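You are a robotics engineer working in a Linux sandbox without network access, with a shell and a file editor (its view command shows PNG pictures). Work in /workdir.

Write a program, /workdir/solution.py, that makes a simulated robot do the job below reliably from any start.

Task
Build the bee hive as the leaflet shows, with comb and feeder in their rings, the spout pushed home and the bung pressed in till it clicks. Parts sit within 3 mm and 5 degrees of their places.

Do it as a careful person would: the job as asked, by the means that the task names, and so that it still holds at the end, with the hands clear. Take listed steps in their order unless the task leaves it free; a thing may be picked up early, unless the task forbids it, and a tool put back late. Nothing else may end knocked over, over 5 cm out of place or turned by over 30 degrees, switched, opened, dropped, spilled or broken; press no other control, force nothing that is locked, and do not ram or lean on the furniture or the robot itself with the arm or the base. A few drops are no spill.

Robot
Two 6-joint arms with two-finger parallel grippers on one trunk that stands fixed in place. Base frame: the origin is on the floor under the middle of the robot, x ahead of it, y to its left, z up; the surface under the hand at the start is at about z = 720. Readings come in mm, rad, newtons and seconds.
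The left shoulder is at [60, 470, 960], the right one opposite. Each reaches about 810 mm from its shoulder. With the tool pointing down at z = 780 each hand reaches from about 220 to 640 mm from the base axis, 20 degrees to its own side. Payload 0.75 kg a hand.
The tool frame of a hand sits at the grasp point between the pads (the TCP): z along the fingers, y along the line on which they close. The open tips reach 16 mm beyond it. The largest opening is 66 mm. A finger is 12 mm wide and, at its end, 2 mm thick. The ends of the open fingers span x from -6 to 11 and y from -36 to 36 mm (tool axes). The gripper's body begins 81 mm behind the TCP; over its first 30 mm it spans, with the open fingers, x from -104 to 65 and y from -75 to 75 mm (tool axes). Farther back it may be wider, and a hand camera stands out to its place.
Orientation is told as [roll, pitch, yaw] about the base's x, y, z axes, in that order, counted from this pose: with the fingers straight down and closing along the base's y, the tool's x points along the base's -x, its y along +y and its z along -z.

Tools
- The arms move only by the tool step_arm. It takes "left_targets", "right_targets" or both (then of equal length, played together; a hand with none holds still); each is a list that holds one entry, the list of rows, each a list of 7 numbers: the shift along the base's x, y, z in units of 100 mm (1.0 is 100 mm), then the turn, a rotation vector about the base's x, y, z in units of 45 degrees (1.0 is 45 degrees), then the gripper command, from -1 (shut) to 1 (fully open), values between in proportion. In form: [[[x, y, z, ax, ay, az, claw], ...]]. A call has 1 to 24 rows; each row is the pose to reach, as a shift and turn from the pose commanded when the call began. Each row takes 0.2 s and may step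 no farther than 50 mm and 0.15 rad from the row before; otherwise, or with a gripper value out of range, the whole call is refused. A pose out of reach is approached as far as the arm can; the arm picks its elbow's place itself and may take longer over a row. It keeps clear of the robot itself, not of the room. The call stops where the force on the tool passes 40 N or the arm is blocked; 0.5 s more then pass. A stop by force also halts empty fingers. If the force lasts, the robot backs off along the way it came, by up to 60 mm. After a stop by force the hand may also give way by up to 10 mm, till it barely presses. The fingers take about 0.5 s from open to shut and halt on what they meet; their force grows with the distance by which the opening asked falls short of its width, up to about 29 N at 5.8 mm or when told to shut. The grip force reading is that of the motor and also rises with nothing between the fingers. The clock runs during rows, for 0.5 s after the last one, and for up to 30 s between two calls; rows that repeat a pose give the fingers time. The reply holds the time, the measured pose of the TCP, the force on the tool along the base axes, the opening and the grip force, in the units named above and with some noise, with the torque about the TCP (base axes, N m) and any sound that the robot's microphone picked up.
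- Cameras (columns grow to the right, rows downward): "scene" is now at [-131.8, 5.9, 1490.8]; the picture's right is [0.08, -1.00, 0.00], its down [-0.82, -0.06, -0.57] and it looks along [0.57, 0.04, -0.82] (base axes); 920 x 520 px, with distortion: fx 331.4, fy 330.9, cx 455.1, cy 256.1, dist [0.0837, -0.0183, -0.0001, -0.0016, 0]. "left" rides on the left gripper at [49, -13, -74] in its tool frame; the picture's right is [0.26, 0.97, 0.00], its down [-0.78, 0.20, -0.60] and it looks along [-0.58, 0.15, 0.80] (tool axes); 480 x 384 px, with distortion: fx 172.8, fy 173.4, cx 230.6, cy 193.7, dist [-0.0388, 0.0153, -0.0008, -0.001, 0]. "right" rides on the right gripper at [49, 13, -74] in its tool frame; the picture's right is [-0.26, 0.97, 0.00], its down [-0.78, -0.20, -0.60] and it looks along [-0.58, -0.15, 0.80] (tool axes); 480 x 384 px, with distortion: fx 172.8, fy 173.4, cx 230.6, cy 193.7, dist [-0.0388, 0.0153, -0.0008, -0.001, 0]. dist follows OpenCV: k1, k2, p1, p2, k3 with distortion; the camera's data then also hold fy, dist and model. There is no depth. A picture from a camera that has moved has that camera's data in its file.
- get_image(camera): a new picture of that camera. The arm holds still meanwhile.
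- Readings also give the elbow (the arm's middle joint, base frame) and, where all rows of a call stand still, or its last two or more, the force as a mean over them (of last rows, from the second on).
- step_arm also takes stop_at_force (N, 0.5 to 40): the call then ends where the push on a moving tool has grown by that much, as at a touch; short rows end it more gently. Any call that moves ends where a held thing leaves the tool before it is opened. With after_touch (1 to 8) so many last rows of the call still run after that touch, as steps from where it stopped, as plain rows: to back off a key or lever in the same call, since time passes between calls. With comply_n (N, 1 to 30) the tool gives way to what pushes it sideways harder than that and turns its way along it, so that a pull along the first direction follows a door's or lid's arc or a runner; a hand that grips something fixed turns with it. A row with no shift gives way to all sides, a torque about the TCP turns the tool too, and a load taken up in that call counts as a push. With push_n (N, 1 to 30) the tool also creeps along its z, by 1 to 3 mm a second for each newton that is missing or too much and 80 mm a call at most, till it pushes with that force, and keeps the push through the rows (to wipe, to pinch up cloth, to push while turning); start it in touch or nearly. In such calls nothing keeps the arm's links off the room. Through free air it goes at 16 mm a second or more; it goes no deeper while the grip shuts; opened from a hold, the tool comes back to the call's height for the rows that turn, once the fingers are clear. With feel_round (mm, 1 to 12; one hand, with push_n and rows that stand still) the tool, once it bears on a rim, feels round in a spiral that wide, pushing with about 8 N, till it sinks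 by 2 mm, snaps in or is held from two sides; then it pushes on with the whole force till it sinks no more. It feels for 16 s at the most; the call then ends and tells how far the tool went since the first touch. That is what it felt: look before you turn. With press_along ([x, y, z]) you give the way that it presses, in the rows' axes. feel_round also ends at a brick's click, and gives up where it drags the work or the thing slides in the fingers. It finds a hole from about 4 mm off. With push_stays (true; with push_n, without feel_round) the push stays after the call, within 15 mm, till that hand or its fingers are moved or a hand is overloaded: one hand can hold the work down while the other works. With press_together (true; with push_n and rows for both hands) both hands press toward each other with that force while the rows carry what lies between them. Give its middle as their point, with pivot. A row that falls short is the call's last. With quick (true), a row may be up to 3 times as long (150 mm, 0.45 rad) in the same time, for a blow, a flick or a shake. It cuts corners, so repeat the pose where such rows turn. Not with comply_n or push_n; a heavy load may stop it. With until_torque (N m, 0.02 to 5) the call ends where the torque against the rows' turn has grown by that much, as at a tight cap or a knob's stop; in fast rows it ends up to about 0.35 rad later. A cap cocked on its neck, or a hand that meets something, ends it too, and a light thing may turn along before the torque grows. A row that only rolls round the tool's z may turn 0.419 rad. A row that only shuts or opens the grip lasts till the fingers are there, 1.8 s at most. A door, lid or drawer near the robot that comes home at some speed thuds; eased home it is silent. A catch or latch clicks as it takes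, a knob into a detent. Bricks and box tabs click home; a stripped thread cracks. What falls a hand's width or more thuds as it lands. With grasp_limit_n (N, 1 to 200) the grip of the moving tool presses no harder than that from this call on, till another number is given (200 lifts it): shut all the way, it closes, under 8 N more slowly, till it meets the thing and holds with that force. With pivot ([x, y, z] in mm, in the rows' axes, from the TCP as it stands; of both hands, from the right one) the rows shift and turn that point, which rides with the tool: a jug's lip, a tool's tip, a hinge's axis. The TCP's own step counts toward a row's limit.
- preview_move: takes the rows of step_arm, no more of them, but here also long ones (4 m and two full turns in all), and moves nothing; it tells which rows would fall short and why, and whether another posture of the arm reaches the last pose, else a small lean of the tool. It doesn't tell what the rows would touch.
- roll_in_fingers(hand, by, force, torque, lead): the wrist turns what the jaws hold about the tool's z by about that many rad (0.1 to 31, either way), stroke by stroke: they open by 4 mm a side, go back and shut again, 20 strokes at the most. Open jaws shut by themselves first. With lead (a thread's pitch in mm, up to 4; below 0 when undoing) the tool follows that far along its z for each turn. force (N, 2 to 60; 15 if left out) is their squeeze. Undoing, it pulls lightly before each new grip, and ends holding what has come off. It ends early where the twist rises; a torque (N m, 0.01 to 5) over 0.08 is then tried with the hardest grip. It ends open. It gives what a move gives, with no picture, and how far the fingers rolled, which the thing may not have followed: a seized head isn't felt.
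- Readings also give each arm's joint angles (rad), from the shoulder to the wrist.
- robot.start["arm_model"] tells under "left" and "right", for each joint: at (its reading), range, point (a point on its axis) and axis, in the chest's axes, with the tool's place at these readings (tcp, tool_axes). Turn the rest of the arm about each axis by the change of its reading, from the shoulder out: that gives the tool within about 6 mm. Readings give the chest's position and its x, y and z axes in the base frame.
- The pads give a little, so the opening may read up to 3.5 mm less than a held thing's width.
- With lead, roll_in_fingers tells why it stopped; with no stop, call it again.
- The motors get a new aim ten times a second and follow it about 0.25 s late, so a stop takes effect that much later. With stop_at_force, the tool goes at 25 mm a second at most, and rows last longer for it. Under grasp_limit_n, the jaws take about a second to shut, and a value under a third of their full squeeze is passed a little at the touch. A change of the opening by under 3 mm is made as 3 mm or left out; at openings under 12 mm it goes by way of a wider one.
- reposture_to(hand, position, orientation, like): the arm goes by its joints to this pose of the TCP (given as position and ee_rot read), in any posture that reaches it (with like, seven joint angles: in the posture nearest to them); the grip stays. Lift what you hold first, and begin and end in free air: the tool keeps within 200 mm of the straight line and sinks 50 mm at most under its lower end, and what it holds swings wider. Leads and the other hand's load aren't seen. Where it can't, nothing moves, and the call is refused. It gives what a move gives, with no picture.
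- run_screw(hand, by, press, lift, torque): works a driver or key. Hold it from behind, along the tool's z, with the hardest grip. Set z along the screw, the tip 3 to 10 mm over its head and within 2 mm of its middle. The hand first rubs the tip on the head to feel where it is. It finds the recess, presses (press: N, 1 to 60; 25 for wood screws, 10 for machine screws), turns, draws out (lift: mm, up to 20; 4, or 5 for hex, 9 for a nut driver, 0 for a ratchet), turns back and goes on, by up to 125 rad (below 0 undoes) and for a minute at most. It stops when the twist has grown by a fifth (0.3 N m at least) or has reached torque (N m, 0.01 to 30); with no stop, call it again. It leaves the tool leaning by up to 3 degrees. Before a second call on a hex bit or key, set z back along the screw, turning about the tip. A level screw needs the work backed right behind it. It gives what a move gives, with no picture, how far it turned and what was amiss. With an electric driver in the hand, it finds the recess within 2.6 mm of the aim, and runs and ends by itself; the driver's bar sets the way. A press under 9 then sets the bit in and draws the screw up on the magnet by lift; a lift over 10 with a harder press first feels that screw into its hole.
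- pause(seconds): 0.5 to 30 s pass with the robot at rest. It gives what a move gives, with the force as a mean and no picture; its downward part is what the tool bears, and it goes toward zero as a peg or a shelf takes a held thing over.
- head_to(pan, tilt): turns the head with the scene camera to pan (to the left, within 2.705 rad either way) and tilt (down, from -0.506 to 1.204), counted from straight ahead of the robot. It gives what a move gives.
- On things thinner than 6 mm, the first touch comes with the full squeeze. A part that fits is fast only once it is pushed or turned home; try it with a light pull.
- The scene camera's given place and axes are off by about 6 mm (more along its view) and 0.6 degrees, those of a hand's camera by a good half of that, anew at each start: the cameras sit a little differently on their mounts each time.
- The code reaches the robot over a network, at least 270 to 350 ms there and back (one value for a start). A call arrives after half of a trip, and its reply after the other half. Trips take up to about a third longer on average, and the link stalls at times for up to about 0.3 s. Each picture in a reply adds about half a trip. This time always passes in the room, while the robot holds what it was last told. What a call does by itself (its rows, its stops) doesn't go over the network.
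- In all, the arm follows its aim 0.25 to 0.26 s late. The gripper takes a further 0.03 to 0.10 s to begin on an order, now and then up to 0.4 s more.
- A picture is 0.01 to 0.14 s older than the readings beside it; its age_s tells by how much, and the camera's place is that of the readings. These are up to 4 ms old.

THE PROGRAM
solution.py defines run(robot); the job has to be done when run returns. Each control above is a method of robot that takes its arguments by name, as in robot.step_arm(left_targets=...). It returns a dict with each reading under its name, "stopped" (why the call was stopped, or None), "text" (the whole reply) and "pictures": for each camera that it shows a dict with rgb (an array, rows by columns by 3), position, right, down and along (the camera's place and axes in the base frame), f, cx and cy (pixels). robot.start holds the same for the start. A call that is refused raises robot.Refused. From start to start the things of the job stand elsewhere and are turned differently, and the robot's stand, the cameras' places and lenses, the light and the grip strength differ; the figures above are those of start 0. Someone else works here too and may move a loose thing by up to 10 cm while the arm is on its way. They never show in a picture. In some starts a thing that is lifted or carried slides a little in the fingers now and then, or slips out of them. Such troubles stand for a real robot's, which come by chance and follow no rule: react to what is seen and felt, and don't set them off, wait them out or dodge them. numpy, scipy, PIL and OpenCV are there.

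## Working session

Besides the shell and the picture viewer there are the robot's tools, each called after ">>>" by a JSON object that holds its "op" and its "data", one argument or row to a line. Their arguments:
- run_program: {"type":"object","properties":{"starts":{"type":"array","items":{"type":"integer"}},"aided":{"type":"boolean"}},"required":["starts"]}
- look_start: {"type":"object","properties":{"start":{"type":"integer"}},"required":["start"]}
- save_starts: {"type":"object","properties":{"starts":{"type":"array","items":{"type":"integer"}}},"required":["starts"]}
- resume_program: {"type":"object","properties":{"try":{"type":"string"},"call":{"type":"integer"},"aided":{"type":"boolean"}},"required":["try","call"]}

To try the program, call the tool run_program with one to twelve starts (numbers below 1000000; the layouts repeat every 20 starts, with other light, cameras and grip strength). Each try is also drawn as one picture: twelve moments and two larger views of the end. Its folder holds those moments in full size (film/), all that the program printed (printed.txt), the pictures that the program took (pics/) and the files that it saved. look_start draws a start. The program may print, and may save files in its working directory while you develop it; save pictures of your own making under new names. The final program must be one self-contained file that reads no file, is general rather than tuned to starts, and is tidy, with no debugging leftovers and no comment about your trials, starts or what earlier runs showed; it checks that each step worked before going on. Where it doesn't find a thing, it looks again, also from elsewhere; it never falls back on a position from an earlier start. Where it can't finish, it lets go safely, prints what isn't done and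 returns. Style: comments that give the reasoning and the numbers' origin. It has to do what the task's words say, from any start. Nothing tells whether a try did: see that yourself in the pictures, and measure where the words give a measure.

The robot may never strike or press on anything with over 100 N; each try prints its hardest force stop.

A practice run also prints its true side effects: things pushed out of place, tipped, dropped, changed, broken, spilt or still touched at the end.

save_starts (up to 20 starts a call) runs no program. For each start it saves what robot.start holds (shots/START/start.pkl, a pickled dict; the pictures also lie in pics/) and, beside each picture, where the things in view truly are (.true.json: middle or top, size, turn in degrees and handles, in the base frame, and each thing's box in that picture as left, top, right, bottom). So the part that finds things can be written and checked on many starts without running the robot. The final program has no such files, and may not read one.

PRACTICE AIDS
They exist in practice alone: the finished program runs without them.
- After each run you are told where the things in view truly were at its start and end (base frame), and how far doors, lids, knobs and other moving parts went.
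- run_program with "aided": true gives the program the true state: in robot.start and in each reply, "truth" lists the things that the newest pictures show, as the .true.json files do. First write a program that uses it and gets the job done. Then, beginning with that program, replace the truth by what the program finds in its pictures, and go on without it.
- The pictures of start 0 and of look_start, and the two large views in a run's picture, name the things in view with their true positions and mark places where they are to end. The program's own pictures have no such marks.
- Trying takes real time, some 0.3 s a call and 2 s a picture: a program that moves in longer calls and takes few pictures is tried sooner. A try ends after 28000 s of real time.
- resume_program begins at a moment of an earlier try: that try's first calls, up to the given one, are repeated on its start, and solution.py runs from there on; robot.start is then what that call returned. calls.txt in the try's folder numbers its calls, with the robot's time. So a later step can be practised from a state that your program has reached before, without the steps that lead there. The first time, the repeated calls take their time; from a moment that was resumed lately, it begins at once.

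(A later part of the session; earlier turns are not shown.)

```bash
cd /workdir/dev; cat > t.py <<'E'
from ed import *
sub('g_job.py','''        way, which a chance pattern can mimic, so two views have to agree on it. Wood
        grain scores up to twice FOUND; a part in poor light has to wait for two setbacks.
''','''        way, which a chance pattern can mimic, so two views have to agree on it. Wood
        grain scores up to twice FOUND as a small part; one in poor light has to wait for two setbacks.
''')
sub('g_job.py','''needed = FOUND * (2 if len(self.shunned) < 2 else 1.25)''','''needed = FOUND * (2 if shape.round and len(self.shunned) < 2 else 1.25)''')
sub('a_geom.py','''@ way / (way @ way), 0, 1)''','''@ way / (way @ way + 1e-9), 0, 1)''')
E
python3 t.py; ./n.sh 056_start416 217 232 all | cut -c1-150; cat mock.sh; bash mock.sh
```

```text
[219]   track left blue frame ok met 0.58 sc 0.04 sh 0.29 chi 2 r [-0.8 -0.2  1.3] [ 0.4  0.5 -0.6]
[219]   track left floor ok met 0.63 sc 0.02 sh 0.13 chi 2 r [-2.4  0.4  0.7] [-0.7  0.4 -0.6]
[219]   track left green frame FAIL met 0.25 sc 0.13 sh 0.64 chi -1
[219]   search left green frame []
[219] SETBACK the green frame is not where it was
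[221] === step 6 ('green frame',) t=769 cpu=228
[223]   track left blue frame ok met 0.51 sc 0.21 sh 0.48 chi 1 r [ 0.6  0.1 -0.1] [0.2 0.2 0.3]
[223]   track left floor FAIL met 0.39 sc 0.01 sh 0.16 chi -1
[223]   track left green frame ok met 0.63 sc 0.44 sh 0.85 chi 3 r [ 0.5 -0.6 -1. ] [1.2 0.4 1.2]
[223]   miss green frame [-84.   18.8 -22.2] 105.46
[223] plan green frame left 1.15 G [54.  2. 31.] z [-0.   -0.64 -0.77] goal [489. 121. 785.]
[223] plan green frame left 1.45 G [54.  7. 32.] z [-0.   -0.5  -0.87] goal [413.  80. 808.]
[226]   track left blue frame ok met 0.39 sc 0.17 sh 0.22 chi 1 r [-0.4 -0.7  0.5] [0.5 0.2 0. ]
[226]   track left floor ok met 0.55 sc 0.03 sh 0.24 chi 4 r [  4.2  -0.5 -12.4] [-0.5  5.9 -0.8]
[226]   track left green frame FAIL met 0.31 sc 0.23 sh 0.81 chi -1
[226]   search left green frame []
[226] SETBACK the green frame is not where it was
[228] === step 6 ('green frame',) t=791 cpu=231
[230]   track left blue frame ok met 0.63 sc 0.74 sh 0.49 chi 3 r [ 0.7 -0.3 -0.2] [-0.7  0.2  0.2]
[230]   track left floor FAIL met 0.47 sc 0.01 sh 0.08 chi -1
[230]   track left green frame ok met 0.44 sc 0.21 sh 1.00 chi 9 r [-0.  -0.8 -1.2] [-0.6 -1.5  0.1]
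[230]   miss green frame [-82.9  18.  -22.6] 84.82
[230] plan green frame left 2.92 G [ -2. -54.  35.] z [-0.64  0.   -0.77] goal [488. 120. 785.]
[230] plan green frame left 1.99 G [  1. -54.  35.] z [-0.5   0.   -0.87] goal [414.  79. 808.]
[232]   track left blue frame ok met 0.67 sc 0.04 sh 0.25 chi 4 r [-4.3  0.5  1.6] [ 0.6  1.1 -0.3]
[232]   track left floor ok met 0.68 sc 0.02 sh 0.12 chi 1 r [-1.7  0.5 -0.3] [-0.3  0.1 -0.1]
[232]   track left green frame ok met 0.42 sc 0.15 sh 0.61 chi 24 r [ 0.9 -0.4 -0.7] [ 0.1 -2.  -0.1]
export OMP_NUM_THREADS=1 OPENBLAS_NUM_THREADS=1; python3 mock.py 0 1 2 3 4 5 6 7 8 9 > o1 2>&1 & sleep 1; python3 mock.py 10 11 12 13 14 15 16 17 18 19 > o2 2>&1; wait; cat o1 o2
0 cpu 25 sim 553 calls 200 pics 116 fee:l0 flo:l10 com:l0 blu:l10 spo:l10 spo:l10 back 0.92 blu:l10 gre:l0 yel:r30 yel:r30 fee:l10 lid:r30 bun:r30 lid:l20
1 cpu 31 sim 566 calls 209 pics 120 bun:r0 flo:r20 com:l20 blu:l0 spo:l10 spo:l10 back 0.92 blu:r10 gre:l20 yel:r10 yel:r0 fee:r40 fee:r10 lid:r10 bun:r10 lid:r20
2 cpu 24 sim 497 calls 185 pics 112 flo:r10 com:l20 blu:l0 spo:l10 spo:l10 back 0.98 blu:r10 gre:l20 yel:r10 yel:r10 fee:r30 lid:r10 bun:r20 lid:r20
3 cpu 28 sim 534 calls 197 pics 116 bun:r0 flo:r20 com:l10 blu:l10 spo:l10 spo:l10 back 0.98 blu:r10 gre:l20 yel:r10 yel:r0 fee:r10 lid:r20 bun:r20 lid:r20
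4 cpu 31 sim 543 calls 206 pics 120 fee:r0 bun:r0 flo:r0 com:l20 blu:l0 spo:l10 spo:l10 back 0.83 blu:r0 gre:l20 yel:r0 yel:r10 fee:r0 lid:r0 bun:r0 lid:r10
5 cpu 26 sim 524 calls 186 pics 113 flo:l10 com:l10 blu:l0 spo:l10 spo:l10 back 0.93 blu:l10 gre:l0 yel:r20 yel:r20 fee:r30 lid:r30 bun:r30 lid:l20
6 cpu 26 sim 527 calls 197 pics 116 bun:r0 flo:r20 com:l20 blu:l0 spo:l10 spo:l10 back 0.96 blu:r10 gre:l20 yel:r10 yel:r0 fee:r10 lid:r10 bun:r10 lid:r20
7 cpu 26 sim 524 calls 191 pics 114 flo:r20 flo:r10 com:l20 blu:l20 spo:l10 spo:l10 back 0.98 blu:r10 gre:l20 yel:r10 yel:r0 fee:r10 lid:r10 bun:r20 lid:r20
8 cpu 34 sim 565 calls 208 pics 120 bun:r0 flo:r10 com:l30 blu:l30 spo:l10 spo:l10 back 0.88 blu:r0 gre:l30 yel:r0 yel:r0 fee:r40 fee:r20 lid:r10 bun:r0 lid:r10
9 cpu 26 sim 561 calls 205 pics 118 fee:r0 flo:l40 flo:r10 com:l20 blu:l0 spo:l10 spo:l10 back 0.98 blu:l10 gre:l20 yel:r0 yel:r0 fee:r20 lid:r20 bun:r20 lid:r20
10 cpu 28 sim 556 calls 206 pics 118 fee:r0 flo:r20 flo:r10 com:l20 blu:l0 spo:l10 spo:l10 back 0.98 blu:r10 gre:l0 yel:r10 yel:r10 fee:r10 lid:r10 bun:r20 lid:r20
11 cpu 22 sim 524 calls 195 pics 116 fee:r0 flo:r30 com:l20 blu:l20 spo:l10 spo:l10 back 0.98 blu:r10 gre:l20 yel:r10 yel:r0 fee:r10 lid:r20 bun:r40 lid:r20
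12 cpu 22 sim 539 calls 199 pics 116 fee:r0 flo:r30 com:l40 blu:l30 spo:l10 spo:l10 back 0.89 blu:r0 gre:l30 yel:r0 yel:r0 fee:r0 lid:r0 bun:r10 lid:r10
13 cpu 28 sim 540 calls 198 pics 117 bun:r0 flo:r0 com:l40 blu:l40 spo:l10 spo:l15 back 0.81 blu:r0 gre:l40 yel:r0 yel:r0 fee:r0 lid:r0 bun:r0 lid:r0
14 cpu 32 sim 587 calls 216 pics 124 fee:l0 bun:l10 flo:l30 com:l10 blu:l0 spo:l10 spo:l10 back 1.12 blu:l10 gre:l20 yel:r30 yel:r30 fee:l20 lid:r0 lid:r40 bun:l20 lid:l30
15 cpu 27 sim 524 calls 194 pics 116 bun:r0 flo:r10 com:l20 blu:l0 spo:l10 spo:l10 back 0.98 blu:r10 gre:l20 yel:r10 yel:r10 fee:r10 lid:r10 bun:r10 lid:r20
16 cpu 28 sim 547 calls 196 pics 115 flo:l20 com:l0 blu:l0 spo:l10 spo:l10 back 1.12 blu:l10 gre:l0 yel:r30 yel:r30 fee:r30 lid:r50 bun:l30 lid:l10
17 cpu 29 sim 527 calls 196 pics 116 bun:r0 flo:r10 com:l30 blu:l30 spo:l10 spo:l10 back 0.90 blu:r0 gre:l30 yel:r0 yel:r10 fee:r30 lid:r0 bun:r0 lid:r10
18 cpu 25 sim 540 calls 195 pics 112 flo:r0 com:l40 blu:l40 spo:l10 spo:l15 back 0.81 blu:r0 gre:r20 yel:r0 yel:r10 fee:r10 lid:r0 bun:r20 lid:r0
19 cpu 28 sim 583 calls 218 pics 122 fee:r0 bun:r30 flo:r30 flo:r10 com:l20 blu:l0 spo:l10 spo:l10 back 0.98 blu:r10 gre:l20 yel:r10 yel:r10 fee:r10 lid:r10 bun:r20 lid:r20
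```

```bash
cd /workdir/dev; cp -r ../src ../src_040; python3 k54.py 055_start413 0 999 floor | head -40; ./n.sh 055_start413 0 999 | grep -v "track\|search\|plan\|settle" | grep "===\|SETBACK\|STOP\|SOUND" | cut -c1-140
```

```text
2 hive floor [414.0, -176.0, 738.0] 90 [125.0, 155.0, 37.0]
66 hive floor [349.0, -139.0, 738.0] -150 [125.0, 155.0, 37.0]
140 hive floor [352.0, -135.0, 738.0] -150 [125.0, 155.0, 37.0]
149 hive floor [355.0, -136.0, 738.0] -150 [125.0, 155.0, 37.0]
189 hive floor [358.0, -140.0, 738.0] -150 [125.0, 155.0, 37.0]
204 hive floor [357.0, -138.0, 738.0] -150 [125.0, 155.0, 37.0]
224 hive floor [356.0, -135.0, 738.0] -150 [125.0, 155.0, 37.0]
259 hive floor [274.0, -206.0, 738.0] -134 [125.0, 155.0, 37.0]
265 hive floor [273.0, -206.0, 738.0] -133 [125.0, 155.0, 37.0]
293 hive floor [271.0, -206.0, 738.0] -133 [125.0, 155.0, 37.0]
322 hive floor [270.0, -207.0, 738.0] -133 [125.0, 155.0, 37.0]
355 hive floor [270.0, -206.0, 738.0] -133 [125.0, 155.0, 37.0]
[6] === step 0 survey t=10 cpu=13
[36] === step 1 clear_site t=108 cpu=21
[54] === step 2 lay_floor t=143 cpu=25
[68] === step 3 ('comb',) t=178 cpu=27
[94] === step 4 ('blue frame',) t=235 cpu=34
[106] STOPPED stopped in row 12 (left hand): the held thing left the tool; the commanded pose is now the measured one
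[106] SETBACK the left arm stopped in row 12 (left hand): the held thing left the tool; the commanded pose is now the measured one
[112] === step 4 ('blue frame',) t=274 cpu=38
[127] SETBACK no clear way for the right arm
[159] === step 5 ('spout',) t=393 cpu=55
[226] === step 6 ('green frame',) t=539 cpu=67
[238] SOUND heard: thud
[238] STOPPED stopped in row 7 (left hand): the held thing left the tool; the commanded pose is now the measured one
[238] SETBACK the left arm stopped in row 7 (left hand): the held thing left the tool; the commanded pose is now the measured one
[244] === step 6 ('green frame',) t=581 cpu=71
[260] SETBACK the left arm cannot go straight there
[271] === step 6 ('green frame',) t=642 cpu=78
[301] === step 7 ('first yellow frame',) t=710 cpu=86
[329] === step 8 ('second yellow frame',) t=770 cpu=92
[340] SETBACK the second yellow frame would have to go high over the other hand
[359] === step 9 ('feeder',) t=839 cpu=100
[394] === step 10 ('lid',) t=911 cpu=108
[409] STOPPED stopped in row 7 (right hand): the held thing left the tool; the commanded pose is now the measured one
[409] SETBACK the right arm stopped in row 7 (right hand): the held thing left the tool; the commanded pose is now the measured one
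[415] === step 10 ('lid',) t=962 cpu=112
[428] STOPPED stopped in row 6 (right hand): the held thing left the tool; the commanded pose is now the measured one
[428] SETBACK the right arm stopped in row 6 (right hand): the held thing left the tool; the commanded pose is now the measured one
[434] === step 10 ('lid',) t=1004 cpu=116
[448] SOUND heard: thud
[448] STOPPED stopped in row 11 (right hand): the held thing left the tool; the commanded pose is now the measured one
[448] SETBACK the right arm stopped in row 11 (right hand): the held thing left the tool; the commanded pose is now the measured one
[455] === step 10 ('lid',) t=1052 cpu=121
[468] SOUND heard: thud
[468] STOPPED stopped in row 10 (right hand): the held thing left the tool; the commanded pose is now the measured one
[468] SETBACK the right arm stopped in row 10 (right hand): the held thing left the tool; the commanded pose is now the measured one
[475] === step 10 ('lid',) t=1101 cpu=125
[510] === step 11 ('bung',) t=1172 cpu=130
[545] SOUND heard: snap
```

```bash
cd /workdir/dev; ./n.sh 055_start413 236 275 all | grep -v "FAIL met 0.00" | cut -c1-150; python3 k54.py 055_start413 224 275 green blue floor; python3 k52.py 055_start413 244 262 left | cut -c1-170
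```

```text
[237]   track right blue frame ok met 0.47 sc 0.45 sh 1.00 chi 1 r [0.5 0.4 0.3] [-0.3 -0.   0.3]
[237]   track right floor ok met 0.44 sc 0.03 sh 0.20 chi 1 r [ 1.1 -1.8 -2.5] [-1.  -2.2  1.3]
[238] SOUND heard: thud
[238] STOPPED stopped in row 7 (left hand): the held thing left the tool; the commanded pose is now the measured one
[238] SETBACK the left arm stopped in row 7 (left hand): the held thing left the tool; the commanded pose is now the measured one
[239]   to_go green frame [194.9  60.6  31.6]
[240] grip left (31.0,) 31.00 0.10
[244] === step 6 ('green frame',) t=581 cpu=71
[246]   track left green frame ok met 0.67 sc 0.71 sh 0.98 chi 0 r [-0.7  0.3  0.1] [-0.   0.2  0. ]
[246]   miss green frame [238.9  82.7 -76.9] 61.09
[246] plan green frame left 0.22 G [-0. 54. 35.] z [-0.34  0.   -0.94] goal [528.  48. 728.]
[246] plan green frame left 0.87 G [54. -2. 35.] z [-0.   -0.64 -0.77] goal [ 365. -144.  806.]
[248]   track left green frame ok met 0.54 sc 0.69 sh 0.58 chi 1 r [-0.5  1.6  0.4] [ 0.1  0.2 -0.3]
[249]   settle left True [ 0.4 -0.  -0.1]
[252]   settle left True [-0.8  0.3 -1. ]
[253] grip left (0, 200) 17.50 33.00
[255]   track left green frame ok met 0.51 sc 0.04 sh 0.30 chi 1 r [ 0.5 -0.5  0.2] [-0.  -0.2 -0.4]
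[257]   track right blue frame ok met 0.51 sc 0.46 sh 0.97 chi 1 r [0.1 0.2 0.4] [-0.3  0.1  0. ]
[257]   track right floor FAIL met 0.40 sc 0.02 sh 0.14 chi -1
[259]   track left green frame FAIL met 0.21 sc 0.12 sh 0.33 chi -1
[259]   track left green frame FAIL met 0.21 sc 0.19 sh 0.40 chi -1
[259]   track left green frame ok met 0.41 sc 0.34 sh 0.44 chi 8 r [  0.5 -11.8 -18.2] [-23.8  -1.2  -0.6]
[260]   track right blue frame FAIL met 0.08 sc 0.02 sh 0.42 chi -1
[260]   track right floor FAIL met 0.09 sc 0.00 sh 0.08 chi -1
[260]   track right green frame FAIL met 0.63 sc 0.18 sh 0.81 chi 38 r [-1.2  2.2 -6. ] [-1.2  0.5  0.9]
[260]   track right green frame ok met 0.63 sc 0.18 sh 0.76 chi 25 r [ -1.4  -1.6 -18.2] [-15.3   0.3   1. ]
[260] SETBACK the left arm cannot go straight there
[265]   track left green frame FAIL met 0.39 sc 0.50 sh 0.45 chi 44 r [ 0.4 -5.6  8.9] [ 8.7 -0.6  2. ]
[265]   track left green frame ok met 0.59 sc 0.58 sh 0.45 chi 13 r [ 0.6 -5.6  9. ] [ 9.3 -0.4  1.2]
[268] grip left (31.0,) 31.50 0.00
[271] === step 6 ('green frame',) t=642 cpu=78
[273]   track left green frame ok met 0.59 sc 0.66 sh 0.99 chi 0 r [-1.1  0.4 -0.3] [0.  0.  0.1]
[273]   miss green frame [353.4  -4.3 -78.2] 43.99
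[273] plan green frame left 0.22 G [-0. 54. 35.] z [-0.34  0.   -0.94] goal [528.  46. 728.]
[273] plan green frame left 1.31 G [54. -2. 35.] z [-0.   -0.64 -0.77] goal [ 286. -212.  806.]
[275]   track left green frame ok met 0.56 sc 0.66 sh 0.64 chi 1 r [0.2 1.  0.1] [ 0.2 -0.1 -0.1]
224 hive floor [356.0, -135.0, 738.0] -150 [125.0, 155.0, 37.0]
224 blue brood frame [363.0, -149.0, 781.0] -150 [125.0, 125.0, 71.0]
224 green riser frame [526.0, 50.0, 756.0] -88 [125.0, 125.0, 56.0]
235 green riser frame [528.0, 47.0, 783.0] -88 [125.0, 125.0, 56.0]
237 green riser frame [528.0, 48.0, 784.0] -88 [125.0, 125.0, 56.0]
244 green riser frame [528.0, 42.0, 756.0] -89 [125.0, 125.0, 56.0]
255 green riser frame [527.0, 42.0, 782.0] -89 [125.0, 125.0, 56.0]
257 green riser frame [527.0, 43.0, 783.0] -89 [125.0, 125.0, 56.0]
259 hive floor [274.0, -206.0, 738.0] -134 [125.0, 155.0, 37.0]
259 blue brood frame [285.0, -217.0, 781.0] -134 [125.0, 125.0, 71.0]
259 green riser frame [382.0, -145.0, 842.0] -149 [125.0, 125.0, 56.0]
265 hive floor [273.0, -206.0, 738.0] -133 [125.0, 155.0, 37.0]
265 blue brood frame [284.0, -217.0, 781.0] -133 [125.0, 125.0, 71.0]
265 green riser frame [531.0, 42.0, 785.0] -88 [125.0, 125.0, 56.0]
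271 green riser frame [528.0, 40.0, 756.0] -89 [125.0, 125.0, 56.0]
244 get_image None None None None None
245 step_arm (17, array([ 249. , -387.1, -206.5,  -19.3,   -8.7,  -38.1,    1. ])) [521.3, 79.6, 858.3] [-4.7, 3.8, 0.3] 65.9 None
246 get_image None None None None None
247 step_arm (15, array([-35.5,  20.9, -69.9,   7.1, -26.4,  48. ,   0.2])) [490.8, 104.2, 792.5] [-0.1, 1.2, 1.4] 38.0 None
248 get_image None None None None None
249 step_arm (5, array([ 27.4,  -0.4, -13.1,  -0.6,  -1. ,   0. ,   0.2])) [511.8, 100.7, 778.5] [-3.4, 2.6, 0.3] 38.0 None
250 step_arm (5, array([ 15.7,   0.6, -18.2,  -0.1,  -0.2,  -0.1,   0.2])) [528.6, 100.6, 759.2] [-3.9, 3.5, 1.2] 38.0 None
251 step_arm (3, array([-0.7, -0.1, 11.6, -0.9, -0.4,  0.1,  0.2])) [528.5, 100.9, 759.2] [1.8, -2.7, -1.5] 38.0 None
252 step_arm (3, array([-0.7,  0.1,  0.4, -0.1, -0. , -0.1,  0.2])) [526.2, 101.5, 759.5] [3.6, -2.7, -1.7] 38.0 None
253 step_arm (3, array([ 0.,  0.,  0.,  0.,  0.,  0., -1.])) [526.6, 101.8, 759.7] [2.7, -3.1, 0.6] 17.5 None
254 step_arm (5, array([ 0.4, -1.3, 32.5, -0.7, -0.4, -0.1, -1. ])) [526.2, 101.6, 786.3] [3.4, -4.5, -5.3] 17.5 None
255 get_image None None None None None
256 step_arm None [526.1, 102.4, 786.9] [2.7, -2.7, -3.7] 17.5 None
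257 get_image None None None None None
258 step_arm (17, array([-121.2, -226.6,   78.7,    0.2,   -4.1,  -61.5,   -1. ])) [429.1, -114.1, 873.8] [-1.5, 8.8, 0.2] 17.5 None
259 get_image None None None None None
260 get_image None None None None None
261 pause None [429.3, -114.4, 873.8] [-0.2, 6.0, -0.1] 17.5 None
262 step_arm (6, array([ 5.4,  4.2, 64.9, -1.3, -1.3,  0. , -1. ])) [418.1, -118.7, 912.7] [-0.2, 0.0, -4.2] 17.5 None
```

```bash
cd /workdir; cat src/[a-z]_*.py > solution.py; cp solution.py dev/final_040.py; awk 'length>120' solution.py | wc -l; python3 -m pyflakes solution.py 2>&1 | head; python3 -c "import solution; print('ok')"; grep -n "open(\|truth\|pickle\|import " solution.py; sed -n 1,60p solution.py
```

```text
0
python3.13: No module named pyflakes
ok
11:import collections
12:import contextlib
13:import copy
14:import functools
15:import itertools
17:import cv2
18:import numpy as np
19:from numpy.lib.stride_tricks import sliding_window_view
"""Builds the bee hive of the leaflet with two soft arms and three cameras.

The arms' readings are off by millimetres and degrees, while the pegs and holes
leave about a millimetre. So the program keeps one running estimate (a Kalman
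filter) of the arms' errors, the cameras' mounts and every part's pose, and
feeds it by fitting the parts' known edges to the pictures. One hand carries a
part while the other hand's camera watches the joint from the side.

Lengths are in mm. A pose is a 4 x 4 matrix, a twist is (shift, rotation vector).
"""
import collections
import contextlib
import copy
import functools
import itertools

import cv2
import numpy as np
from numpy.lib.stride_tricks import sliding_window_view

DEG = np.pi / 180
X, Y, Z = np.eye(3)
TABLE_Z = 720.0
SIDES = ('left', 'right')


class Setback(Exception):
    """A step went wrong in a way that another attempt may mend."""


class NoWay(Setback):
    """An arm has no clear way. It has not moved."""


# ---------------------------------------------------------------- geometry

def first(items):
    return items[0]


def norm(v):
    return np.sqrt(np.einsum('...i,...i', v, v, dtype=float))


def unit(v):
    return v / (norm(v)[..., None] + 1e-12)


def rot(vector):
    return cv2.Rodrigues(np.asarray(vector, float))[0]


def rotvec(R):
    return cv2.Rodrigues(np.ascontiguousarray(R))[0].ravel()


def pose(R=np.eye(3), p=0):
    T = np.eye(4)
    T[:3, :3], T[:3, 3] = R, p
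    return T
```

>>> {"op": "run_program", "data": {
  "starts": [419,420,421,422,423,424,425,426,427,428,429,430]
}}

```text
start 419: the program ran to its end; ended at 1042 s after 458 calls; force stops 0; side effects: none; picture: runs/057_start419/film.png
truly, at the start (base frame, mm): hive floor middle [541.0, 11.0, 738.0], turned 91.0 degrees; wax comb middle [598.0, 307.0, 744.0], turned -166.0 degrees; blue brood frame middle [427.0, 382.0, 763.0], turned -18.0 degrees; entrance spout middle [399.0, 187.0, 739.0], turned -93.0 degrees; green riser frame middle [561.0, 174.0, 756.0], turned -93.0 degrees; yellow honey frame middle [570.0, -235.0, 753.0], turned -90.0 degrees; yellow honey frame middle [382.0, -481.0, 752.0], turned 134.0 degrees; orange feeder middle [423.0, -94.0, 734.0], turned 43.0 degrees; hive lid middle [569.0, -420.0, 744.0], turned -179.0 degrees; cork bung middle [587.0, -97.0, 734.0], turned 142.0 degrees; brood board middle [490.0, 257.0, 735.0], turned -93.0 degrees; honey board middle [495.0, -315.0, 735.0], turned -90.0 degrees
truly, at the end (base frame, mm): hive floor middle [408.0, -30.0, 738.0], turned -144.0 degrees; blue brood frame middle [417.0, -42.0, 781.0], turned -144.0 degrees; entrance spout middle [377.0, 13.0, 768.0], turned -144.0 degrees; green riser frame middle [417.0, -43.0, 834.0], turned -144.0 degrees; yellow honey frame middle [417.0, -43.0, 876.0], turned -144.0 degrees; yellow honey frame middle [417.0, -42.0, 916.0], turned -145.0 degrees; hive lid middle [418.0, -42.0, 947.0], turned -144.0 degrees; cork bung middle [418.0, -42.0, 949.0], turned -59.0 degrees; corn mill crank middle [510.0, -729.0, 905.0], turned to -0.0 degrees (shut 0.0, open 360.0); honey board middle [495.0, -315.0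, 735.0], turned -90.0 degrees
truly, parts that move: corn mill crank turns from 0 (shut) to 360 (open) degrees: -0 at the start, -0 to -0 on the way, -0 at the end
Setback: the right arm stopped in row 24 (right hand): the held thing left the tool; the commanded pose is now the measured one
Setback: the right arm stopped in row 11 (right hand): the held thing left the tool; the commanded pose is now the measured one
The hive is built.

start 420: the program ran to its end; ended at 1921 s after 592 calls; force stops 0; side effects: none; picture: runs/057_start420/film.png
truly, at the start (base frame, mm): hive floor middle [509.0, 53.0, 738.0], turned 38.0 degrees; wax comb middle [582.0, 379.0, 744.0], turned 74.0 degrees; blue brood frame middle [426.0, 515.0, 762.0], turned 117.0 degrees; entrance spout middle [403.0, 266.0, 739.0], turned -92.0 degrees; green riser frame middle [565.0, 257.0, 756.0], turned -92.0 degrees; yellow honey frame middle [556.0, -146.0, 753.0], turned -89.0 degrees; yellow honey frame middle [401.0, -309.0, 753.0], turned -89.0 degrees; orange feeder middle [348.0, 22.0, 734.0], turned -127.0 degrees; hive lid middle [558.0, -346.0, 744.0], turned -101.0 degrees; cork bung middle [333.0, -184.0, 742.0], turned -111.0 degrees; brood board middle [492.0, 339.0, 735.0], turned -92.0 degrees; honey board middle [483.0, -227.0, 735.0], turned -89.0 degrees
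truly, at the end (base frame, mm): hive floor middle [401.0, 63.0, 738.0], turned -142.0 degrees; blue brood frame middle [410.0, 51.0, 781.0], turned -142.0 degrees; entrance spout middle [368.0, 105.0, 768.0], turned -141.0 degrees; green riser frame middle [410.0, 51.0, 834.0], turned -142.0 degrees; yellow honey frame middle [410.0, 50.0, 916.0], turned -142.0 degrees; yellow honey frame middle [410.0, 51.0, 876.0], turned -142.0 degrees; hive lid middle [411.0, 50.0, 947.0], turned -142.0 degrees; cork bung middle [411.0, 50.0, 949.0], turned 168.0 degrees; corn mill crank middle [510.0, -629.0, 905.0], turned to -0.0 degrees (shut 0.0, open 360.0); brood board middle [492.0, 339.0, 735.0], turned -92.0 degrees
truly, parts that move: corn mill crank turns from 0 (shut) to 360 (open) degrees: -0 at the start, -0 to -0 on the way, -0 at the end
Setback: the left arm stopped in row 7 (left hand): the held thing left the tool; the commanded pose is now the measured one
Setback: the comb is nowhere to be seen
Setback: the left arm stopped in row 6 (left hand): the held thing left the tool; the commanded pose is now the measured one
Setback: the left arm stopped in row 5 (left hand): the held thing left the tool; the commanded pose is now the measured one
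Setback: the right arm stopped in row 11 (right hand): the held thing left the tool; the commanded pose is now the measured one
The hive is built.

start 421: the program ran to its end; ended at 1015 s after 449 calls; force stops 0; side effects: none; picture: runs/057_start421/film.png
truly, at the start (base frame, mm): hive floor middle [513.0, -39.0, 738.0], turned -90.0 degrees; wax comb middle [577.0, 290.0, 744.0], turned 177.0 degrees; blue brood frame middle [421.0, 400.0, 761.0], turned 111.0 degrees; entrance spout middle [379.0, 148.0, 739.0], turned -91.0 degrees; green riser frame middle [513.0, 139.0, 756.0], turned 154.0 degrees; yellow honey frame middle [540.0, -197.0, 753.0], turned 88.0 degrees; yellow honey frame middle [384.0, -314.0, 753.0], turned 95.0 degrees; orange feeder middle [648.0, -96.0, 734.0], turned 117.0 degrees; hive lid middle [426.0, -479.0, 743.0], turned -82.0 degrees; cork bung middle [393.0, -95.0, 734.0], turned -122.0 degrees; brood board middle [468.0, 222.0, 735.0], turned -91.0 degrees; honey board middle [488.0, -315.0, 735.0], turned -92.0 degrees
truly, at the end (base frame, mm): hive floor middle [391.0, -33.0, 738.0], turned -149.0 degrees; blue brood frame middle [399.0, -46.0, 781.0], turned -149.0 degrees; entrance spout middle [363.0, 12.0, 768.0], turned -149.0 degrees; green riser frame middle [399.0, -47.0, 834.0], turned -149.0 degrees; yellow honey frame middle [399.0, -46.0, 876.0], turned 31.0 degrees; yellow honey frame middle [399.0, -46.0, 916.0], turned -149.0 degrees; hive lid middle [398.0, -46.0, 947.0], turned 31.0 degrees; cork bung middle [398.0, -46.0, 949.0], turned 99.0 degrees; corn mill crank middle [510.0, -729.0, 905.0], turned to -0.0 degrees (shut 0.0, open 360.0); honey board middle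 [488.0, -315.0, 735.0], turned -92.0 degrees
truly, parts that move: corn mill crank turns from 0 (shut) to 360 (open) degrees: -0 at the start, -0 to -0 on the way, -0 at the end
Setback: the left arm stopped in row 4 (left hand): the held thing left the tool; the commanded pose is now the measured one
Setback: the second yellow frame has slid in the fingers
The hive is built.

start 422: the program ran to its end; ended at 806 s after 371 calls; force stops 0; side effects: none; picture: runs/057_start422/film.png
truly, at the start (base frame, mm): hive floor middle [477.0, -47.0, 738.0], turned -110.0 degrees; wax comb middle [585.0, 308.0, 744.0], turned 74.0 degrees; blue brood frame middle [397.0, 325.0, 763.0], turned 44.0 degrees; entrance spout middle [402.0, 201.0, 739.0], turned -97.0 degrees; green riser frame middle [562.0, 177.0, 756.0], turned -97.0 degrees; yellow honey frame middle [553.0, -234.0, 753.0], turned -85.0 degrees; yellow honey frame middle [386.0, -499.0, 752.0], turned 6.0 degrees; orange feeder middle [612.0, -112.0, 734.0], turned -74.0 degrees; hive lid middle [566.0, -393.0, 744.0], turned -85.0 degrees; cork bung middle [393.0, -237.0, 742.0], turned -70.0 degrees; brood board middle [497.0, 265.0, 735.0], turned -97.0 degrees; honey board middle [485.0, -320.0, 735.0], turned -85.0 degrees
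truly, at the end (base frame, mm): hive floor middle [403.0, -16.0, 738.0], turned -144.0 degrees; blue brood frame middle [412.0, -28.0, 781.0], turned -144.0 degrees; entrance spout middle [371.0, 27.0, 768.0], turned -144.0 degrees; green riser frame middle [412.0, -28.0, 834.0], turned -144.0 degrees; yellow honey frame middle [412.0, -28.0, 876.0], turned 36.0 degrees; yellow honey frame middle [411.0, -28.0, 916.0], turned -144.0 degrees; hive lid middle [410.0, -28.0, 947.0], turned 36.0 degrees; cork bung middle [410.0, -28.0, 949.0], turned -109.0 degrees; corn mill crank middle [510.0, -729.0, 905.0], turned to -0.0 degrees (shut 0.0, open 360.0); honey board middle [485.0, -320.0, 735.0], turned -85.0 degrees
truly, parts that move: corn mill crank turns from 0 (shut) to 360 (open) degrees: -0 at the start, -0 to -0 on the way, -0 at the end
The hive is built.

start 423: the program ran to its end; ended at 890 s after 403 calls; force stops 0; side effects: none; picture: runs/057_start423/film.png
truly, at the start (base frame, mm): hive floor middle [496.0, -38.0, 738.0], turned -20.0 degrees; wax comb middle [564.0, 322.0, 744.0], turned -179.0 degrees; blue brood frame middle [439.0, 357.0, 763.0], turned -118.0 degrees; entrance spout middle [399.0, 191.0, 739.0], turned -90.0 degrees; green riser frame middle [561.0, 186.0, 756.0], turned -90.0 degrees; yellow honey frame middle [567.0, -227.0, 753.0], turned -90.0 degrees; yellow honey frame middle [410.0, -326.0, 753.0], turned -96.0 degrees; orange feeder middle [499.0, -491.0, 734.0], turned -118.0 degrees; hive lid middle [565.0, -387.0, 744.0], turned -90.0 degrees; cork bung middle [375.0, -82.0, 734.0], turned 140.0 degrees; honey board middle [491.0, -307.0, 735.0], turned -90.0 degrees; brood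 board middle [486.0, 266.0, 735.0], turned -90.0 degrees
truly, at the end (base frame, mm): hive floor middle [402.0, -13.0, 738.0], turned -145.0 degrees; blue brood frame middle [411.0, -24.0, 781.0], turned -145.0 degrees; entrance spout middle [371.0, 31.0, 768.0], turned -145.0 degrees; green riser frame middle [411.0, -24.0, 834.0], turned -145.0 degrees; yellow honey frame middle [412.0, -24.0, 916.0], turned -144.0 degrees; yellow honey frame middle [411.0, -24.0, 876.0], turned 36.0 degrees; hive lid middle [412.0, -24.0, 947.0], turned 36.0 degrees; cork bung middle [412.0, -24.0, 949.0], turned 83.0 degrees; corn mill crank middle [510.0, -729.0, 905.0], turned to -0.0 degrees (shut 0.0, open 360.0)
truly, parts that move: corn mill crank turns from 0 (shut) to 360 (open) degrees: -0 at the start, -0 to -0 on the way, -0 at the end
Setback: the right arm stopped in row 12 (right hand): the held thing left the tool; the commanded pose is now the measured one
The hive is built.

start 424: the program ran to its end; ended at 852 s after 400 calls; force stops 0; side effects: none; picture: runs/057_start424/film.png
truly, at the start (base frame, mm): hive floor middle [413.0, -52.0, 738.0], turned 79.0 degrees; wax comb middle [574.0, 292.0, 744.0], turned -175.0 degrees; blue brood frame middle [395.0, 329.0, 763.0], turned 23.0 degrees; entrance spout middle [357.0, 177.0, 739.0], turned -95.0 degrees; green riser frame middle [477.0, 137.0, 756.0], turned -94.0 degrees; yellow honey frame middle [514.0, -255.0, 753.0], turned -173.0 degrees; yellow honey frame middle [356.0, -454.0, 753.0], turned -90.0 degrees; orange feeder middle [370.0, -172.0, 734.0], turned -176.0 degrees; hive lid middle [514.0, -455.0, 744.0], turned -90.0 degrees; cork bung middle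 [279.0, -101.0, 734.0], turned 81.0 degrees; honey board middle [440.0, -375.0, 735.0], turned -90.0 degrees; brood board middle [451.0, 244.0, 735.0], turned -95.0 degrees
truly, at the end (base frame, mm): hive floor middle [362.0, -55.0, 738.0], turned -145.0 degrees; blue brood frame middle [371.0, -67.0, 781.0], turned -145.0 degrees; entrance spout middle [332.0, -11.0, 768.0], turned -145.0 degrees; green riser frame middle [371.0, -67.0, 834.0], turned -145.0 degrees; yellow honey frame middle [371.0, -66.0, 916.0], turned -145.0 degrees; yellow honey frame middle [371.0, -66.0, 876.0], turned 35.0 degrees; hive lid middle [371.0, -65.0, 947.0], turned 35.0 degrees; cork bung middle [371.0, -65.0, 949.0], turned 60.0 degrees; corn mill crank middle [460.0, -779.0, 905.0], turned to -0.0 degrees (shut 0.0, open 360.0); honey board middle [440.0, -375.0, 735.0], turned -90.0 degrees
truly, parts that move: corn mill crank turns from 0 (shut) to 360 (open) degrees: -0 at the start, -0 to -0 on the way, -0 at the end
The hive is built.

start 425: the program ran to its end; ended at 949 s after 438 calls; force stops 0; side effects: none; picture: runs/057_start425/film.png
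truly, at the start (base frame, mm): hive floor middle [498.0, 43.0, 738.0], turned 75.0 degrees; wax comb middle [595.0, 417.0, 744.0], turned -156.0 degrees; blue brood frame middle [400.0, 468.0, 762.0], turned -135.0 degrees; entrance spout middle [401.0, 228.0, 739.0], turned -87.0 degrees; green riser frame middle [538.0, 265.0, 756.0], turned 149.0 degrees; yellow honey frame middle [527.0, -134.0, 753.0], turned 161.0 degrees; yellow honey frame middle [375.0, -378.0, 753.0], turned 118.0 degrees; orange feeder middle [352.0, -78.0, 742.0], turned 75.0 degrees; hive lid middle [563.0, -319.0, 744.0], turned 75.0 degrees; cork bung middle [342.0, -177.0, 742.0], turned 104.0 degrees; honey board middle [493.0, -222.0, 735.0], turned -90.0 degrees; brood board middle [484.0, 308.0, 735.0], turned -87.0 degrees
truly, at the end (base frame, mm): hive floor middle [392.0, 52.0, 738.0], turned -151.0 degrees; blue brood frame middle [399.0, 38.0, 781.0], turned -151.0 degrees; entrance spout middle [366.0, 99.0, 768.0], turned -151.0 degrees; green riser frame middle [398.0, 38.0, 834.0], turned -152.0 degrees; yellow honey frame middle [398.0, 38.0, 876.0], turned -152.0 degrees; yellow honey frame middle [398.0, 37.0, 916.0], turned 27.0 degrees; hive lid middle [398.0, 38.0, 947.0], turned 27.0 degrees; cork bung middle [398.0, 38.0, 949.0], turned 22.0 degrees; corn mill crank middle [510.0, -629.0, 905.0], turned to -0.0 degrees (shut 0.0, open 360.0); brood board middle [484.0, 308.0, 735.0], turned -86.0 degrees
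truly, parts that move: corn mill crank turns from 0 (shut) to 360 (open) degrees: -0 at the start, -0 to -0 on the way, -0 at the end
Setback: the feeder is not seated
The hive is built.

start 426: the program ran to its end; ended at 904 s after 384 calls; force stops 0; side effects: hive feeder on the floor; picture: runs/057_start426/film.png
truly, at the start (base frame, mm): hive floor middle [534.0, -65.0, 738.0], turned -77.0 degrees; wax comb middle [597.0, 294.0, 744.0], turned 86.0 degrees; blue brood frame middle [360.0, 377.0, 762.0], turned 7.0 degrees; entrance spout middle [410.0, 174.0, 739.0], turned -89.0 degrees; green riser frame middle [572.0, 172.0, 756.0], turned -89.0 degrees; yellow honey frame middle [558.0, -261.0, 753.0], turned -94.0 degrees; yellow honey frame middle [389.0, -394.0, 753.0], turned 80.0 degrees; orange feeder middle [346.0, -280.0, 742.0], turned -75.0 degrees; hive lid middle [549.0, -421.0, 744.0], turned -94.0 degrees; cork bung middle [386.0, -99.0, 734.0], turned -8.0 degrees; honey board middle [479.0, -336.0, 735.0], turned -94.0 degrees; brood board middle [496.0, 251.0, 735.0], turned -89.0 degrees
truly, at the end (base frame, mm): hive floor middle [405.0, -25.0, 738.0], turned -146.0 degrees; blue brood frame middle [413.0, -38.0, 781.0], turned -146.0 degrees; entrance spout middle [375.0, 19.0, 768.0], turned -146.0 degrees; green riser frame middle [413.0, -38.0, 834.0], turned -146.0 degrees; yellow honey frame middle [413.0, -37.0, 916.0], turned 34.0 degrees; yellow honey frame middle [413.0, -38.0, 876.0], turned -146.0 degrees; hive lid middle [549.0, -421.0, 744.0], turned -94.0 degrees; cork bung middle [434.0, -282.0, 742.0], turned -20.0 degrees; corn mill crank middle [510.0, -729.0, 905.0], turned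 to -0.0 degrees (shut 0.0, open 360.0); honey board middle [479.0, -336.0, 735.0], turned -94.0 degrees
truly, parts that move: corn mill crank turns from 0 (shut) to 360 (open) degrees: -0 at the start, -0 to -0 on the way, -0 at the end
Setback: the right arm stopped in row 7 (right hand): the held thing left the tool; the commanded pose is now the measured one
Setback: the feeder is nowhere to be seen
Setback: the feeder is nowhere to be seen
Setback: the feeder is nowhere to be seen
Setback: the feeder is nowhere to be seen
Setback: the feeder is nowhere to be seen
Setback: the feeder is nowhere to be seen
Not done: the feeder, the lid, the bung

start 427: the program ran to its end; ended at 850 s after 372 calls; force stops 0; side effects: none; picture: runs/057_start427/film.png
truly, at the start (base frame, mm): hive floor middle [507.0, -42.0, 738.0], turned 29.0 degrees; wax comb middle [603.0, 289.0, 744.0], turned 19.0 degrees; blue brood frame middle [395.0, 275.0, 763.0], turned -60.0 degrees; entrance spout middle [414.0, 150.0, 739.0], turned -87.0 degrees; green riser frame middle [576.0, 153.0, 756.0], turned -87.0 degrees; yellow honey frame middle [570.0, -235.0, 753.0], turned -90.0 degrees; yellow honey frame middle [412.0, -395.0, 753.0], turned -90.0 degrees; orange feeder middle [345.0, -194.0, 742.0], turned 92.0 degrees; hive lid middle [570.0, -395.0, 744.0], turned -90.0 degrees; cork bung middle [310.0, -392.0, 734.0], turned -150.0 degrees; brood board middle [497.0, 230.0, 735.0], turned -87.0 degrees; honey board middle [495.0, -315.0, 735.0], turned -90.0 degrees
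truly, at the end (base frame, mm): hive floor middle [410.0, -32.0, 738.0], turned -145.0 degrees; blue brood frame middle [419.0, -44.0, 781.0], turned -144.0 degrees; entrance spout middle [379.0, 11.0, 768.0], turned -144.0 degrees; green riser frame middle [419.0, -45.0, 834.0], turned -145.0 degrees; yellow honey frame middle [420.0, -45.0, 916.0], turned 36.0 degrees; yellow honey frame middle [420.0, -45.0, 876.0], turned 35.0 degrees; hive lid middle [420.0, -44.0, 947.0], turned 36.0 degrees; cork bung middle [420.0, -44.0, 949.0], turned 12.0 degrees; corn mill crank middle [510.0, -729.0, 905.0], turned to -0.0 degrees (shut 0.0, open 360.0); honey board middle [495.0, -315.0, 735.0], turned -90.0 degrees
truly, parts that move: corn mill crank turns from 0 (shut) to 360 (open) degrees: -0 at the start, -0 to -0 on the way, -0 at the end; mailer left inner wall turns from 90 (shut) to 0 (open) degrees: 0 at the start, 0 to 0 on the way, 0 at the end
The hive is built.

start 428: the program ran to its end; ended at 919 s after 429 calls; force stops 0; side effects: none; picture: runs/057_start428/film.png
truly, at the start (base frame, mm): hive floor middle [511.0, -92.0, 738.0], turned 154.0 degrees; wax comb middle [570.0, 260.0, 744.0], turned -120.0 degrees; blue brood frame middle [396.0, 309.0, 763.0], turned 171.0 degrees; entrance spout middle [390.0, 149.0, 739.0], turned -99.0 degrees; green riser frame middle [553.0, 141.0, 756.0], turned 161.0 degrees; yellow honey frame middle [571.0, -332.0, 753.0], turned -88.0 degrees; yellow honey frame middle [419.0, -498.0, 753.0], turned -88.0 degrees; orange feeder middle [677.0, -165.0, 734.0], turned 82.0 degrees; hive lid middle [586.0, -553.0, 744.0], turned 3.0 degrees; cork bung middle [329.0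, -109.0, 734.0], turned -179.0 degrees; honey board middle [499.0, -415.0, 735.0], turned -88.0 degrees; brood board middle [488.0, 211.0, 735.0], turned -99.0 degrees
truly, at the end (base frame, mm): hive floor middle [402.0, -94.0, 738.0], turned -144.0 degrees; blue brood frame middle [411.0, -107.0, 781.0], turned -144.0 degrees; entrance spout middle [371.0, -51.0, 768.0], turned -144.0 degrees; green riser frame middle [411.0, -107.0, 834.0], turned -144.0 degrees; yellow honey frame middle [410.0, -106.0, 916.0], turned -144.0 degrees; yellow honey frame middle [410.0, -106.0, 876.0], turned 36.0 degrees; hive lid middle [410.0, -106.0, 947.0], turned 36.0 degrees; cork bung middle [410.0, -106.0, 949.0], turned -179.0 degrees; corn mill crank middle [510.0, -779.0, 905.0], turned to -0.0 degrees (shut 0.0, open 360.0); honey board middle [499.0, -415.0, 735.0], turned -88.0 degrees
truly, parts that move: corn mill crank turns from 0 (shut) to 360 (open) degrees: -0 at the start, -0 to -0 on the way, -0 at the end; mailer right inner wall turns from 90 (shut) to 0 (open) degrees: 0 at the start, 0 to 0 on the way, 0 at the end
Setback: the left arm stopped in row 7 (left hand): the held thing left the tool; the commanded pose is now the measured one
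The hive is built.

start 429: the program ran to its end; ended at 832 s after 397 calls; force stops 0; side effects: none; picture: runs/057_start429/film.png
truly, at the start (base frame, mm): hive floor middle [552.0, -5.0, 738.0], turned -58.0 degrees; wax comb middle [597.0, 346.0, 744.0], turned -91.0 degrees; blue brood frame middle [425.0, 335.0, 763.0], turned -69.0 degrees; entrance spout middle [433.0, 192.0, 739.0], turned -91.0 degrees; green riser frame middle [595.0, 186.0, 756.0], turned -91.0 degrees; yellow honey frame middle [581.0, -223.0, 753.0], turned -93.0 degrees; yellow honey frame middle [381.0, -393.0, 753.0], turned -159.0 degrees; orange feeder middle [347.0, -87.0, 734.0], turned 172.0 degrees; hive lid middle [563.0, -396.0, 744.0], turned 84.0 degrees; cork bung middle [491.0, -156.0, 742.0], turned 168.0 degrees; honey board middle [502.0, -299.0, 735.0], turned -93.0 degrees; brood board middle [521.0, 267.0, 735.0], turned -91.0 degrees
truly, at the end (base frame, mm): hive floor middle [413.0, -13.0, 738.0], turned -142.0 degrees; blue brood frame middle [422.0, -25.0, 781.0], turned -142.0 degrees; entrance spout middle [380.0, 29.0, 768.0], turned -142.0 degrees; green riser frame middle [421.0, -25.0, 834.0], turned -142.0 degrees; yellow honey frame middle [421.0, -24.0, 916.0], turned -143.0 degrees; yellow honey frame middle [421.0, -25.0, 876.0], turned 37.0 degrees; hive lid middle [422.0, -25.0, 947.0], turned 37.0 degrees; cork bung middle [422.0, -25.0, 949.0], turned 147.0 degrees; corn mill crank middle [510.0, -729.0, 905.0], turned to -0.0 degrees (shut 0.0, open 360.0)
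truly, parts that move: corn mill crank turns from 0 (shut) to 360 (open) degrees: -0 at the start, -0 to -0 on the way, -0 at the end
The hive is built.

start 430: the program ran to its end; ended at 918 s after 414 calls; force stops 1, the hardest at 40 N; side effects: none; picture: runs/057_start430/film.png
truly, at the start (base frame, mm): hive floor middle [489.0, -2.0, 738.0], turned 86.0 degrees; wax comb middle [579.0, 328.0, 744.0], turned 156.0 degrees; blue brood frame middle [411.0, 319.0, 763.0], turned 11.0 degrees; entrance spout middle [400.0, 193.0, 739.0], turned -90.0 degrees; green riser frame middle [523.0, 153.0, 756.0], turned -180.0 degrees; yellow honey frame middle [565.0, -234.0, 753.0], turned -88.0 degrees; yellow honey frame middle [379.0, -440.0, 753.0], turned 86.0 degrees; orange feeder middle [326.0, -67.0, 734.0], turned -73.0 degrees; hive lid middle [570.0, -394.0, 744.0], turned -88.0 degrees; cork bung middle [382.0, -187.0, 742.0], turned 116.0 degrees; honey board middle [492.0, -316.0, 735.0], turned -88.0 degrees; brood board middle [487.0, 269.0, 735.0], turned -90.0 degrees
truly, at the end (base frame, mm): hive floor middle [395.0, -8.0, 738.0], turned -146.0 degrees; blue brood frame middle [403.0, -21.0, 781.0], turned -146.0 degrees; entrance spout middle [365.0, 36.0, 768.0], turned -146.0 degrees; green riser frame middle [403.0, -20.0, 834.0], turned -146.0 degrees; yellow honey frame middle [403.0, -20.0, 876.0], turned 34.0 degrees; yellow honey frame middle [402.0, -20.0, 916.0], turned -146.0 degrees; hive lid middle [402.0, -20.0, 947.0], turned 34.0 degrees; cork bung middle [402.0, -20.0, 949.0], turned 76.0 degrees; corn mill crank middle [510.0, -729.0, 905.0], turned to -0.0 degrees (shut 0.0, open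 360.0); honey board middle [492.0, -316.0, 735.0], turned -88.0 degrees
truly, parts that move: corn mill crank turns from 0 (shut) to 360 (open) degrees: -0 at the start, -0 to -0 on the way, -0 at the end
Setback: the right arm stopped in row 1 (right hand): the force on the tool passed its limit at 40 N (the readings are from after the stop); the commanded pose is now the measured one
The hive is built.
```

```bash
cd /workdir; cmp solution.py dev/final_040.py && echo same; cd dev; cat m1.py; for r in ../runs/057*; do echo $r $(ls $r/pics/*.png | wc -l) $(grep -c Setback $r/printed.txt); done
```

```text
same
"""m1.py BATCH comb|feeder : the hand pictures just before the overviews, the one with the part in its ring"""
import sys,glob,json,os,cv2,numpy as np
batch,what=sys.argv[1:3]; fix=dict(a.split('=') for a in sys.argv[3:]); tiles=[]
for d in sorted(glob.glob(f'/workdir/runs/{batch}_*')):
    fs=sorted(glob.glob(d+'/pics/*.png')); st=d.split('start')[1]
    sc=[i for i,f in enumerate(fs) if f.endswith('scene.png')][1:]
    k=int(fix.get(st,4 if what=='comb' else -2))
    f=fs[sc[k]-1]; im=cv2.imread(f)
    im=cv2.resize(im[0:300,60:420],(360,300)); cv2.putText(im,f'{st} k{k}/{len(sc)} {os.path.basename(f)}',(4,16),0,.5,(255,255,255),1); tiles.append(im)
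while len(tiles)%4: tiles.append(tiles[0]*0)
cv2.imwrite('v.png',np.vstack([np.hstack(tiles[i:i+4]) for i in range(0,len(tiles),4)]))
../runs/057_start419 162 2
../runs/057_start420 212 5
../runs/057_start421 154 2
../runs/057_start422 134 0
../runs/057_start423 141 1
../runs/057_start424 139 0
../runs/057_start425 158 1
../runs/057_start426 139 7
../runs/057_start427 129 0
../runs/057_start428 153 1
../runs/057_start429 138 0
../runs/057_start430 139 1
```

View /workdir/runs/057_start426/film.png

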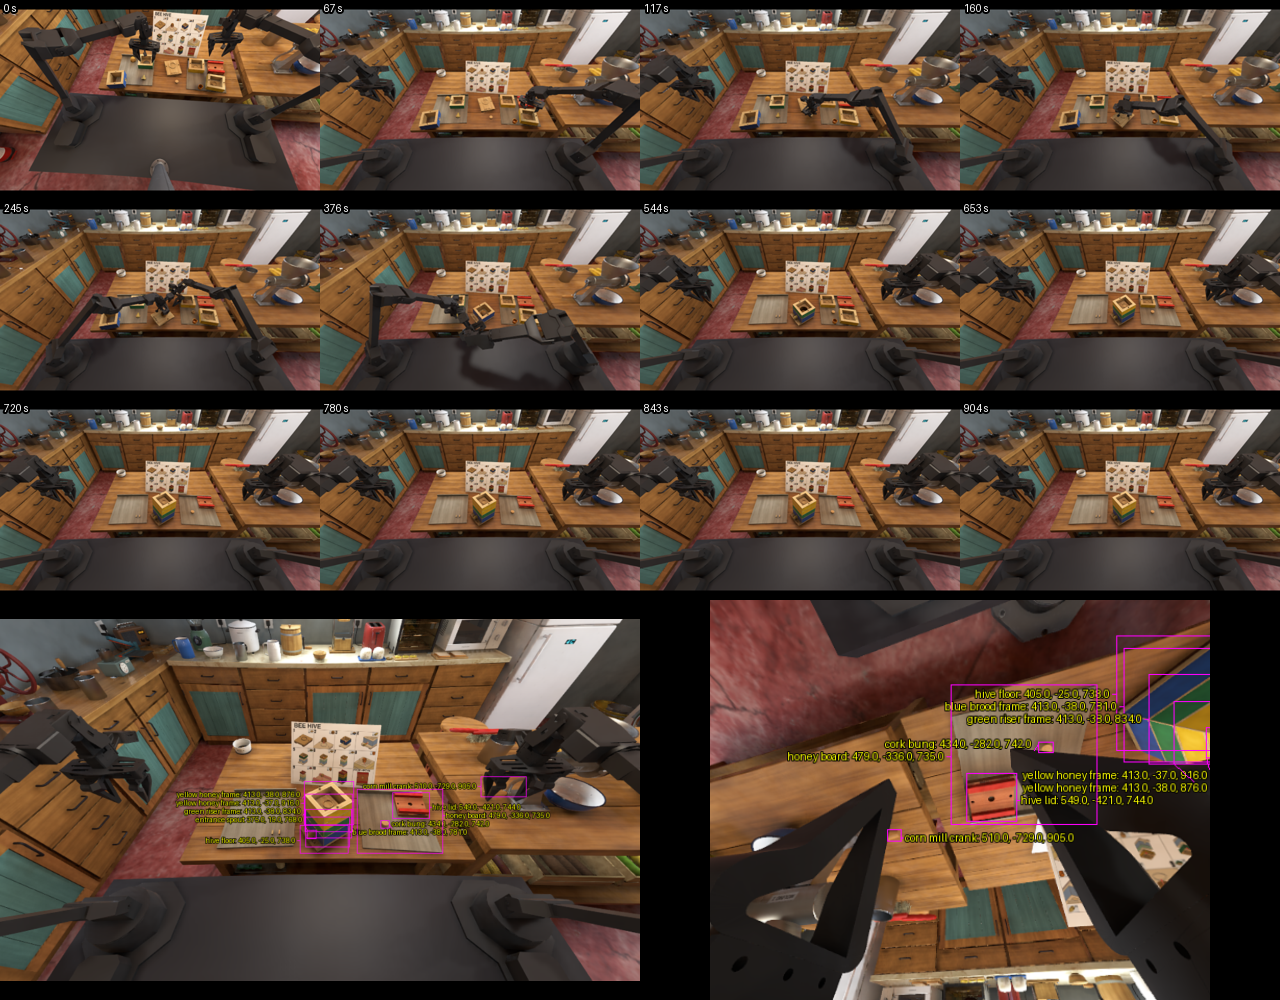

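```bash
cd /workdir/dev; python3 m1.py 057 comb; cp v.png v_comb.png; python3 m1.py 057 feeder; cp v.png v_feeder.png; for s in 419 420 421 423 425 428 430; do echo $s $(ls ../runs/057_start$s/pics | grep scene.png | sed 's/_scene.png//' | tr '\n' ' '); done
```

```text
419 000 007 044 088 104 120 153 187 256 288 319 358 402 420 467
420 000 007 044 068 086 106 111 126 195 196 249 262 274 307 320 351 416 444 471 507 550 570 601
421 000 007 044 063 080 112 136 180 250 280 308 323 361 427 456
423 000 007 045 065 084 105 135 167 242 271 304 331 376 407
425 000 007 044 045 082 110 143 212 239 267 306 354 398 438
428 000 007 053 074 093 121 142 174 246 279 308 335 398 428
430 000 007 045 066 115 143 177 245 263 291 323 352 386 417
```

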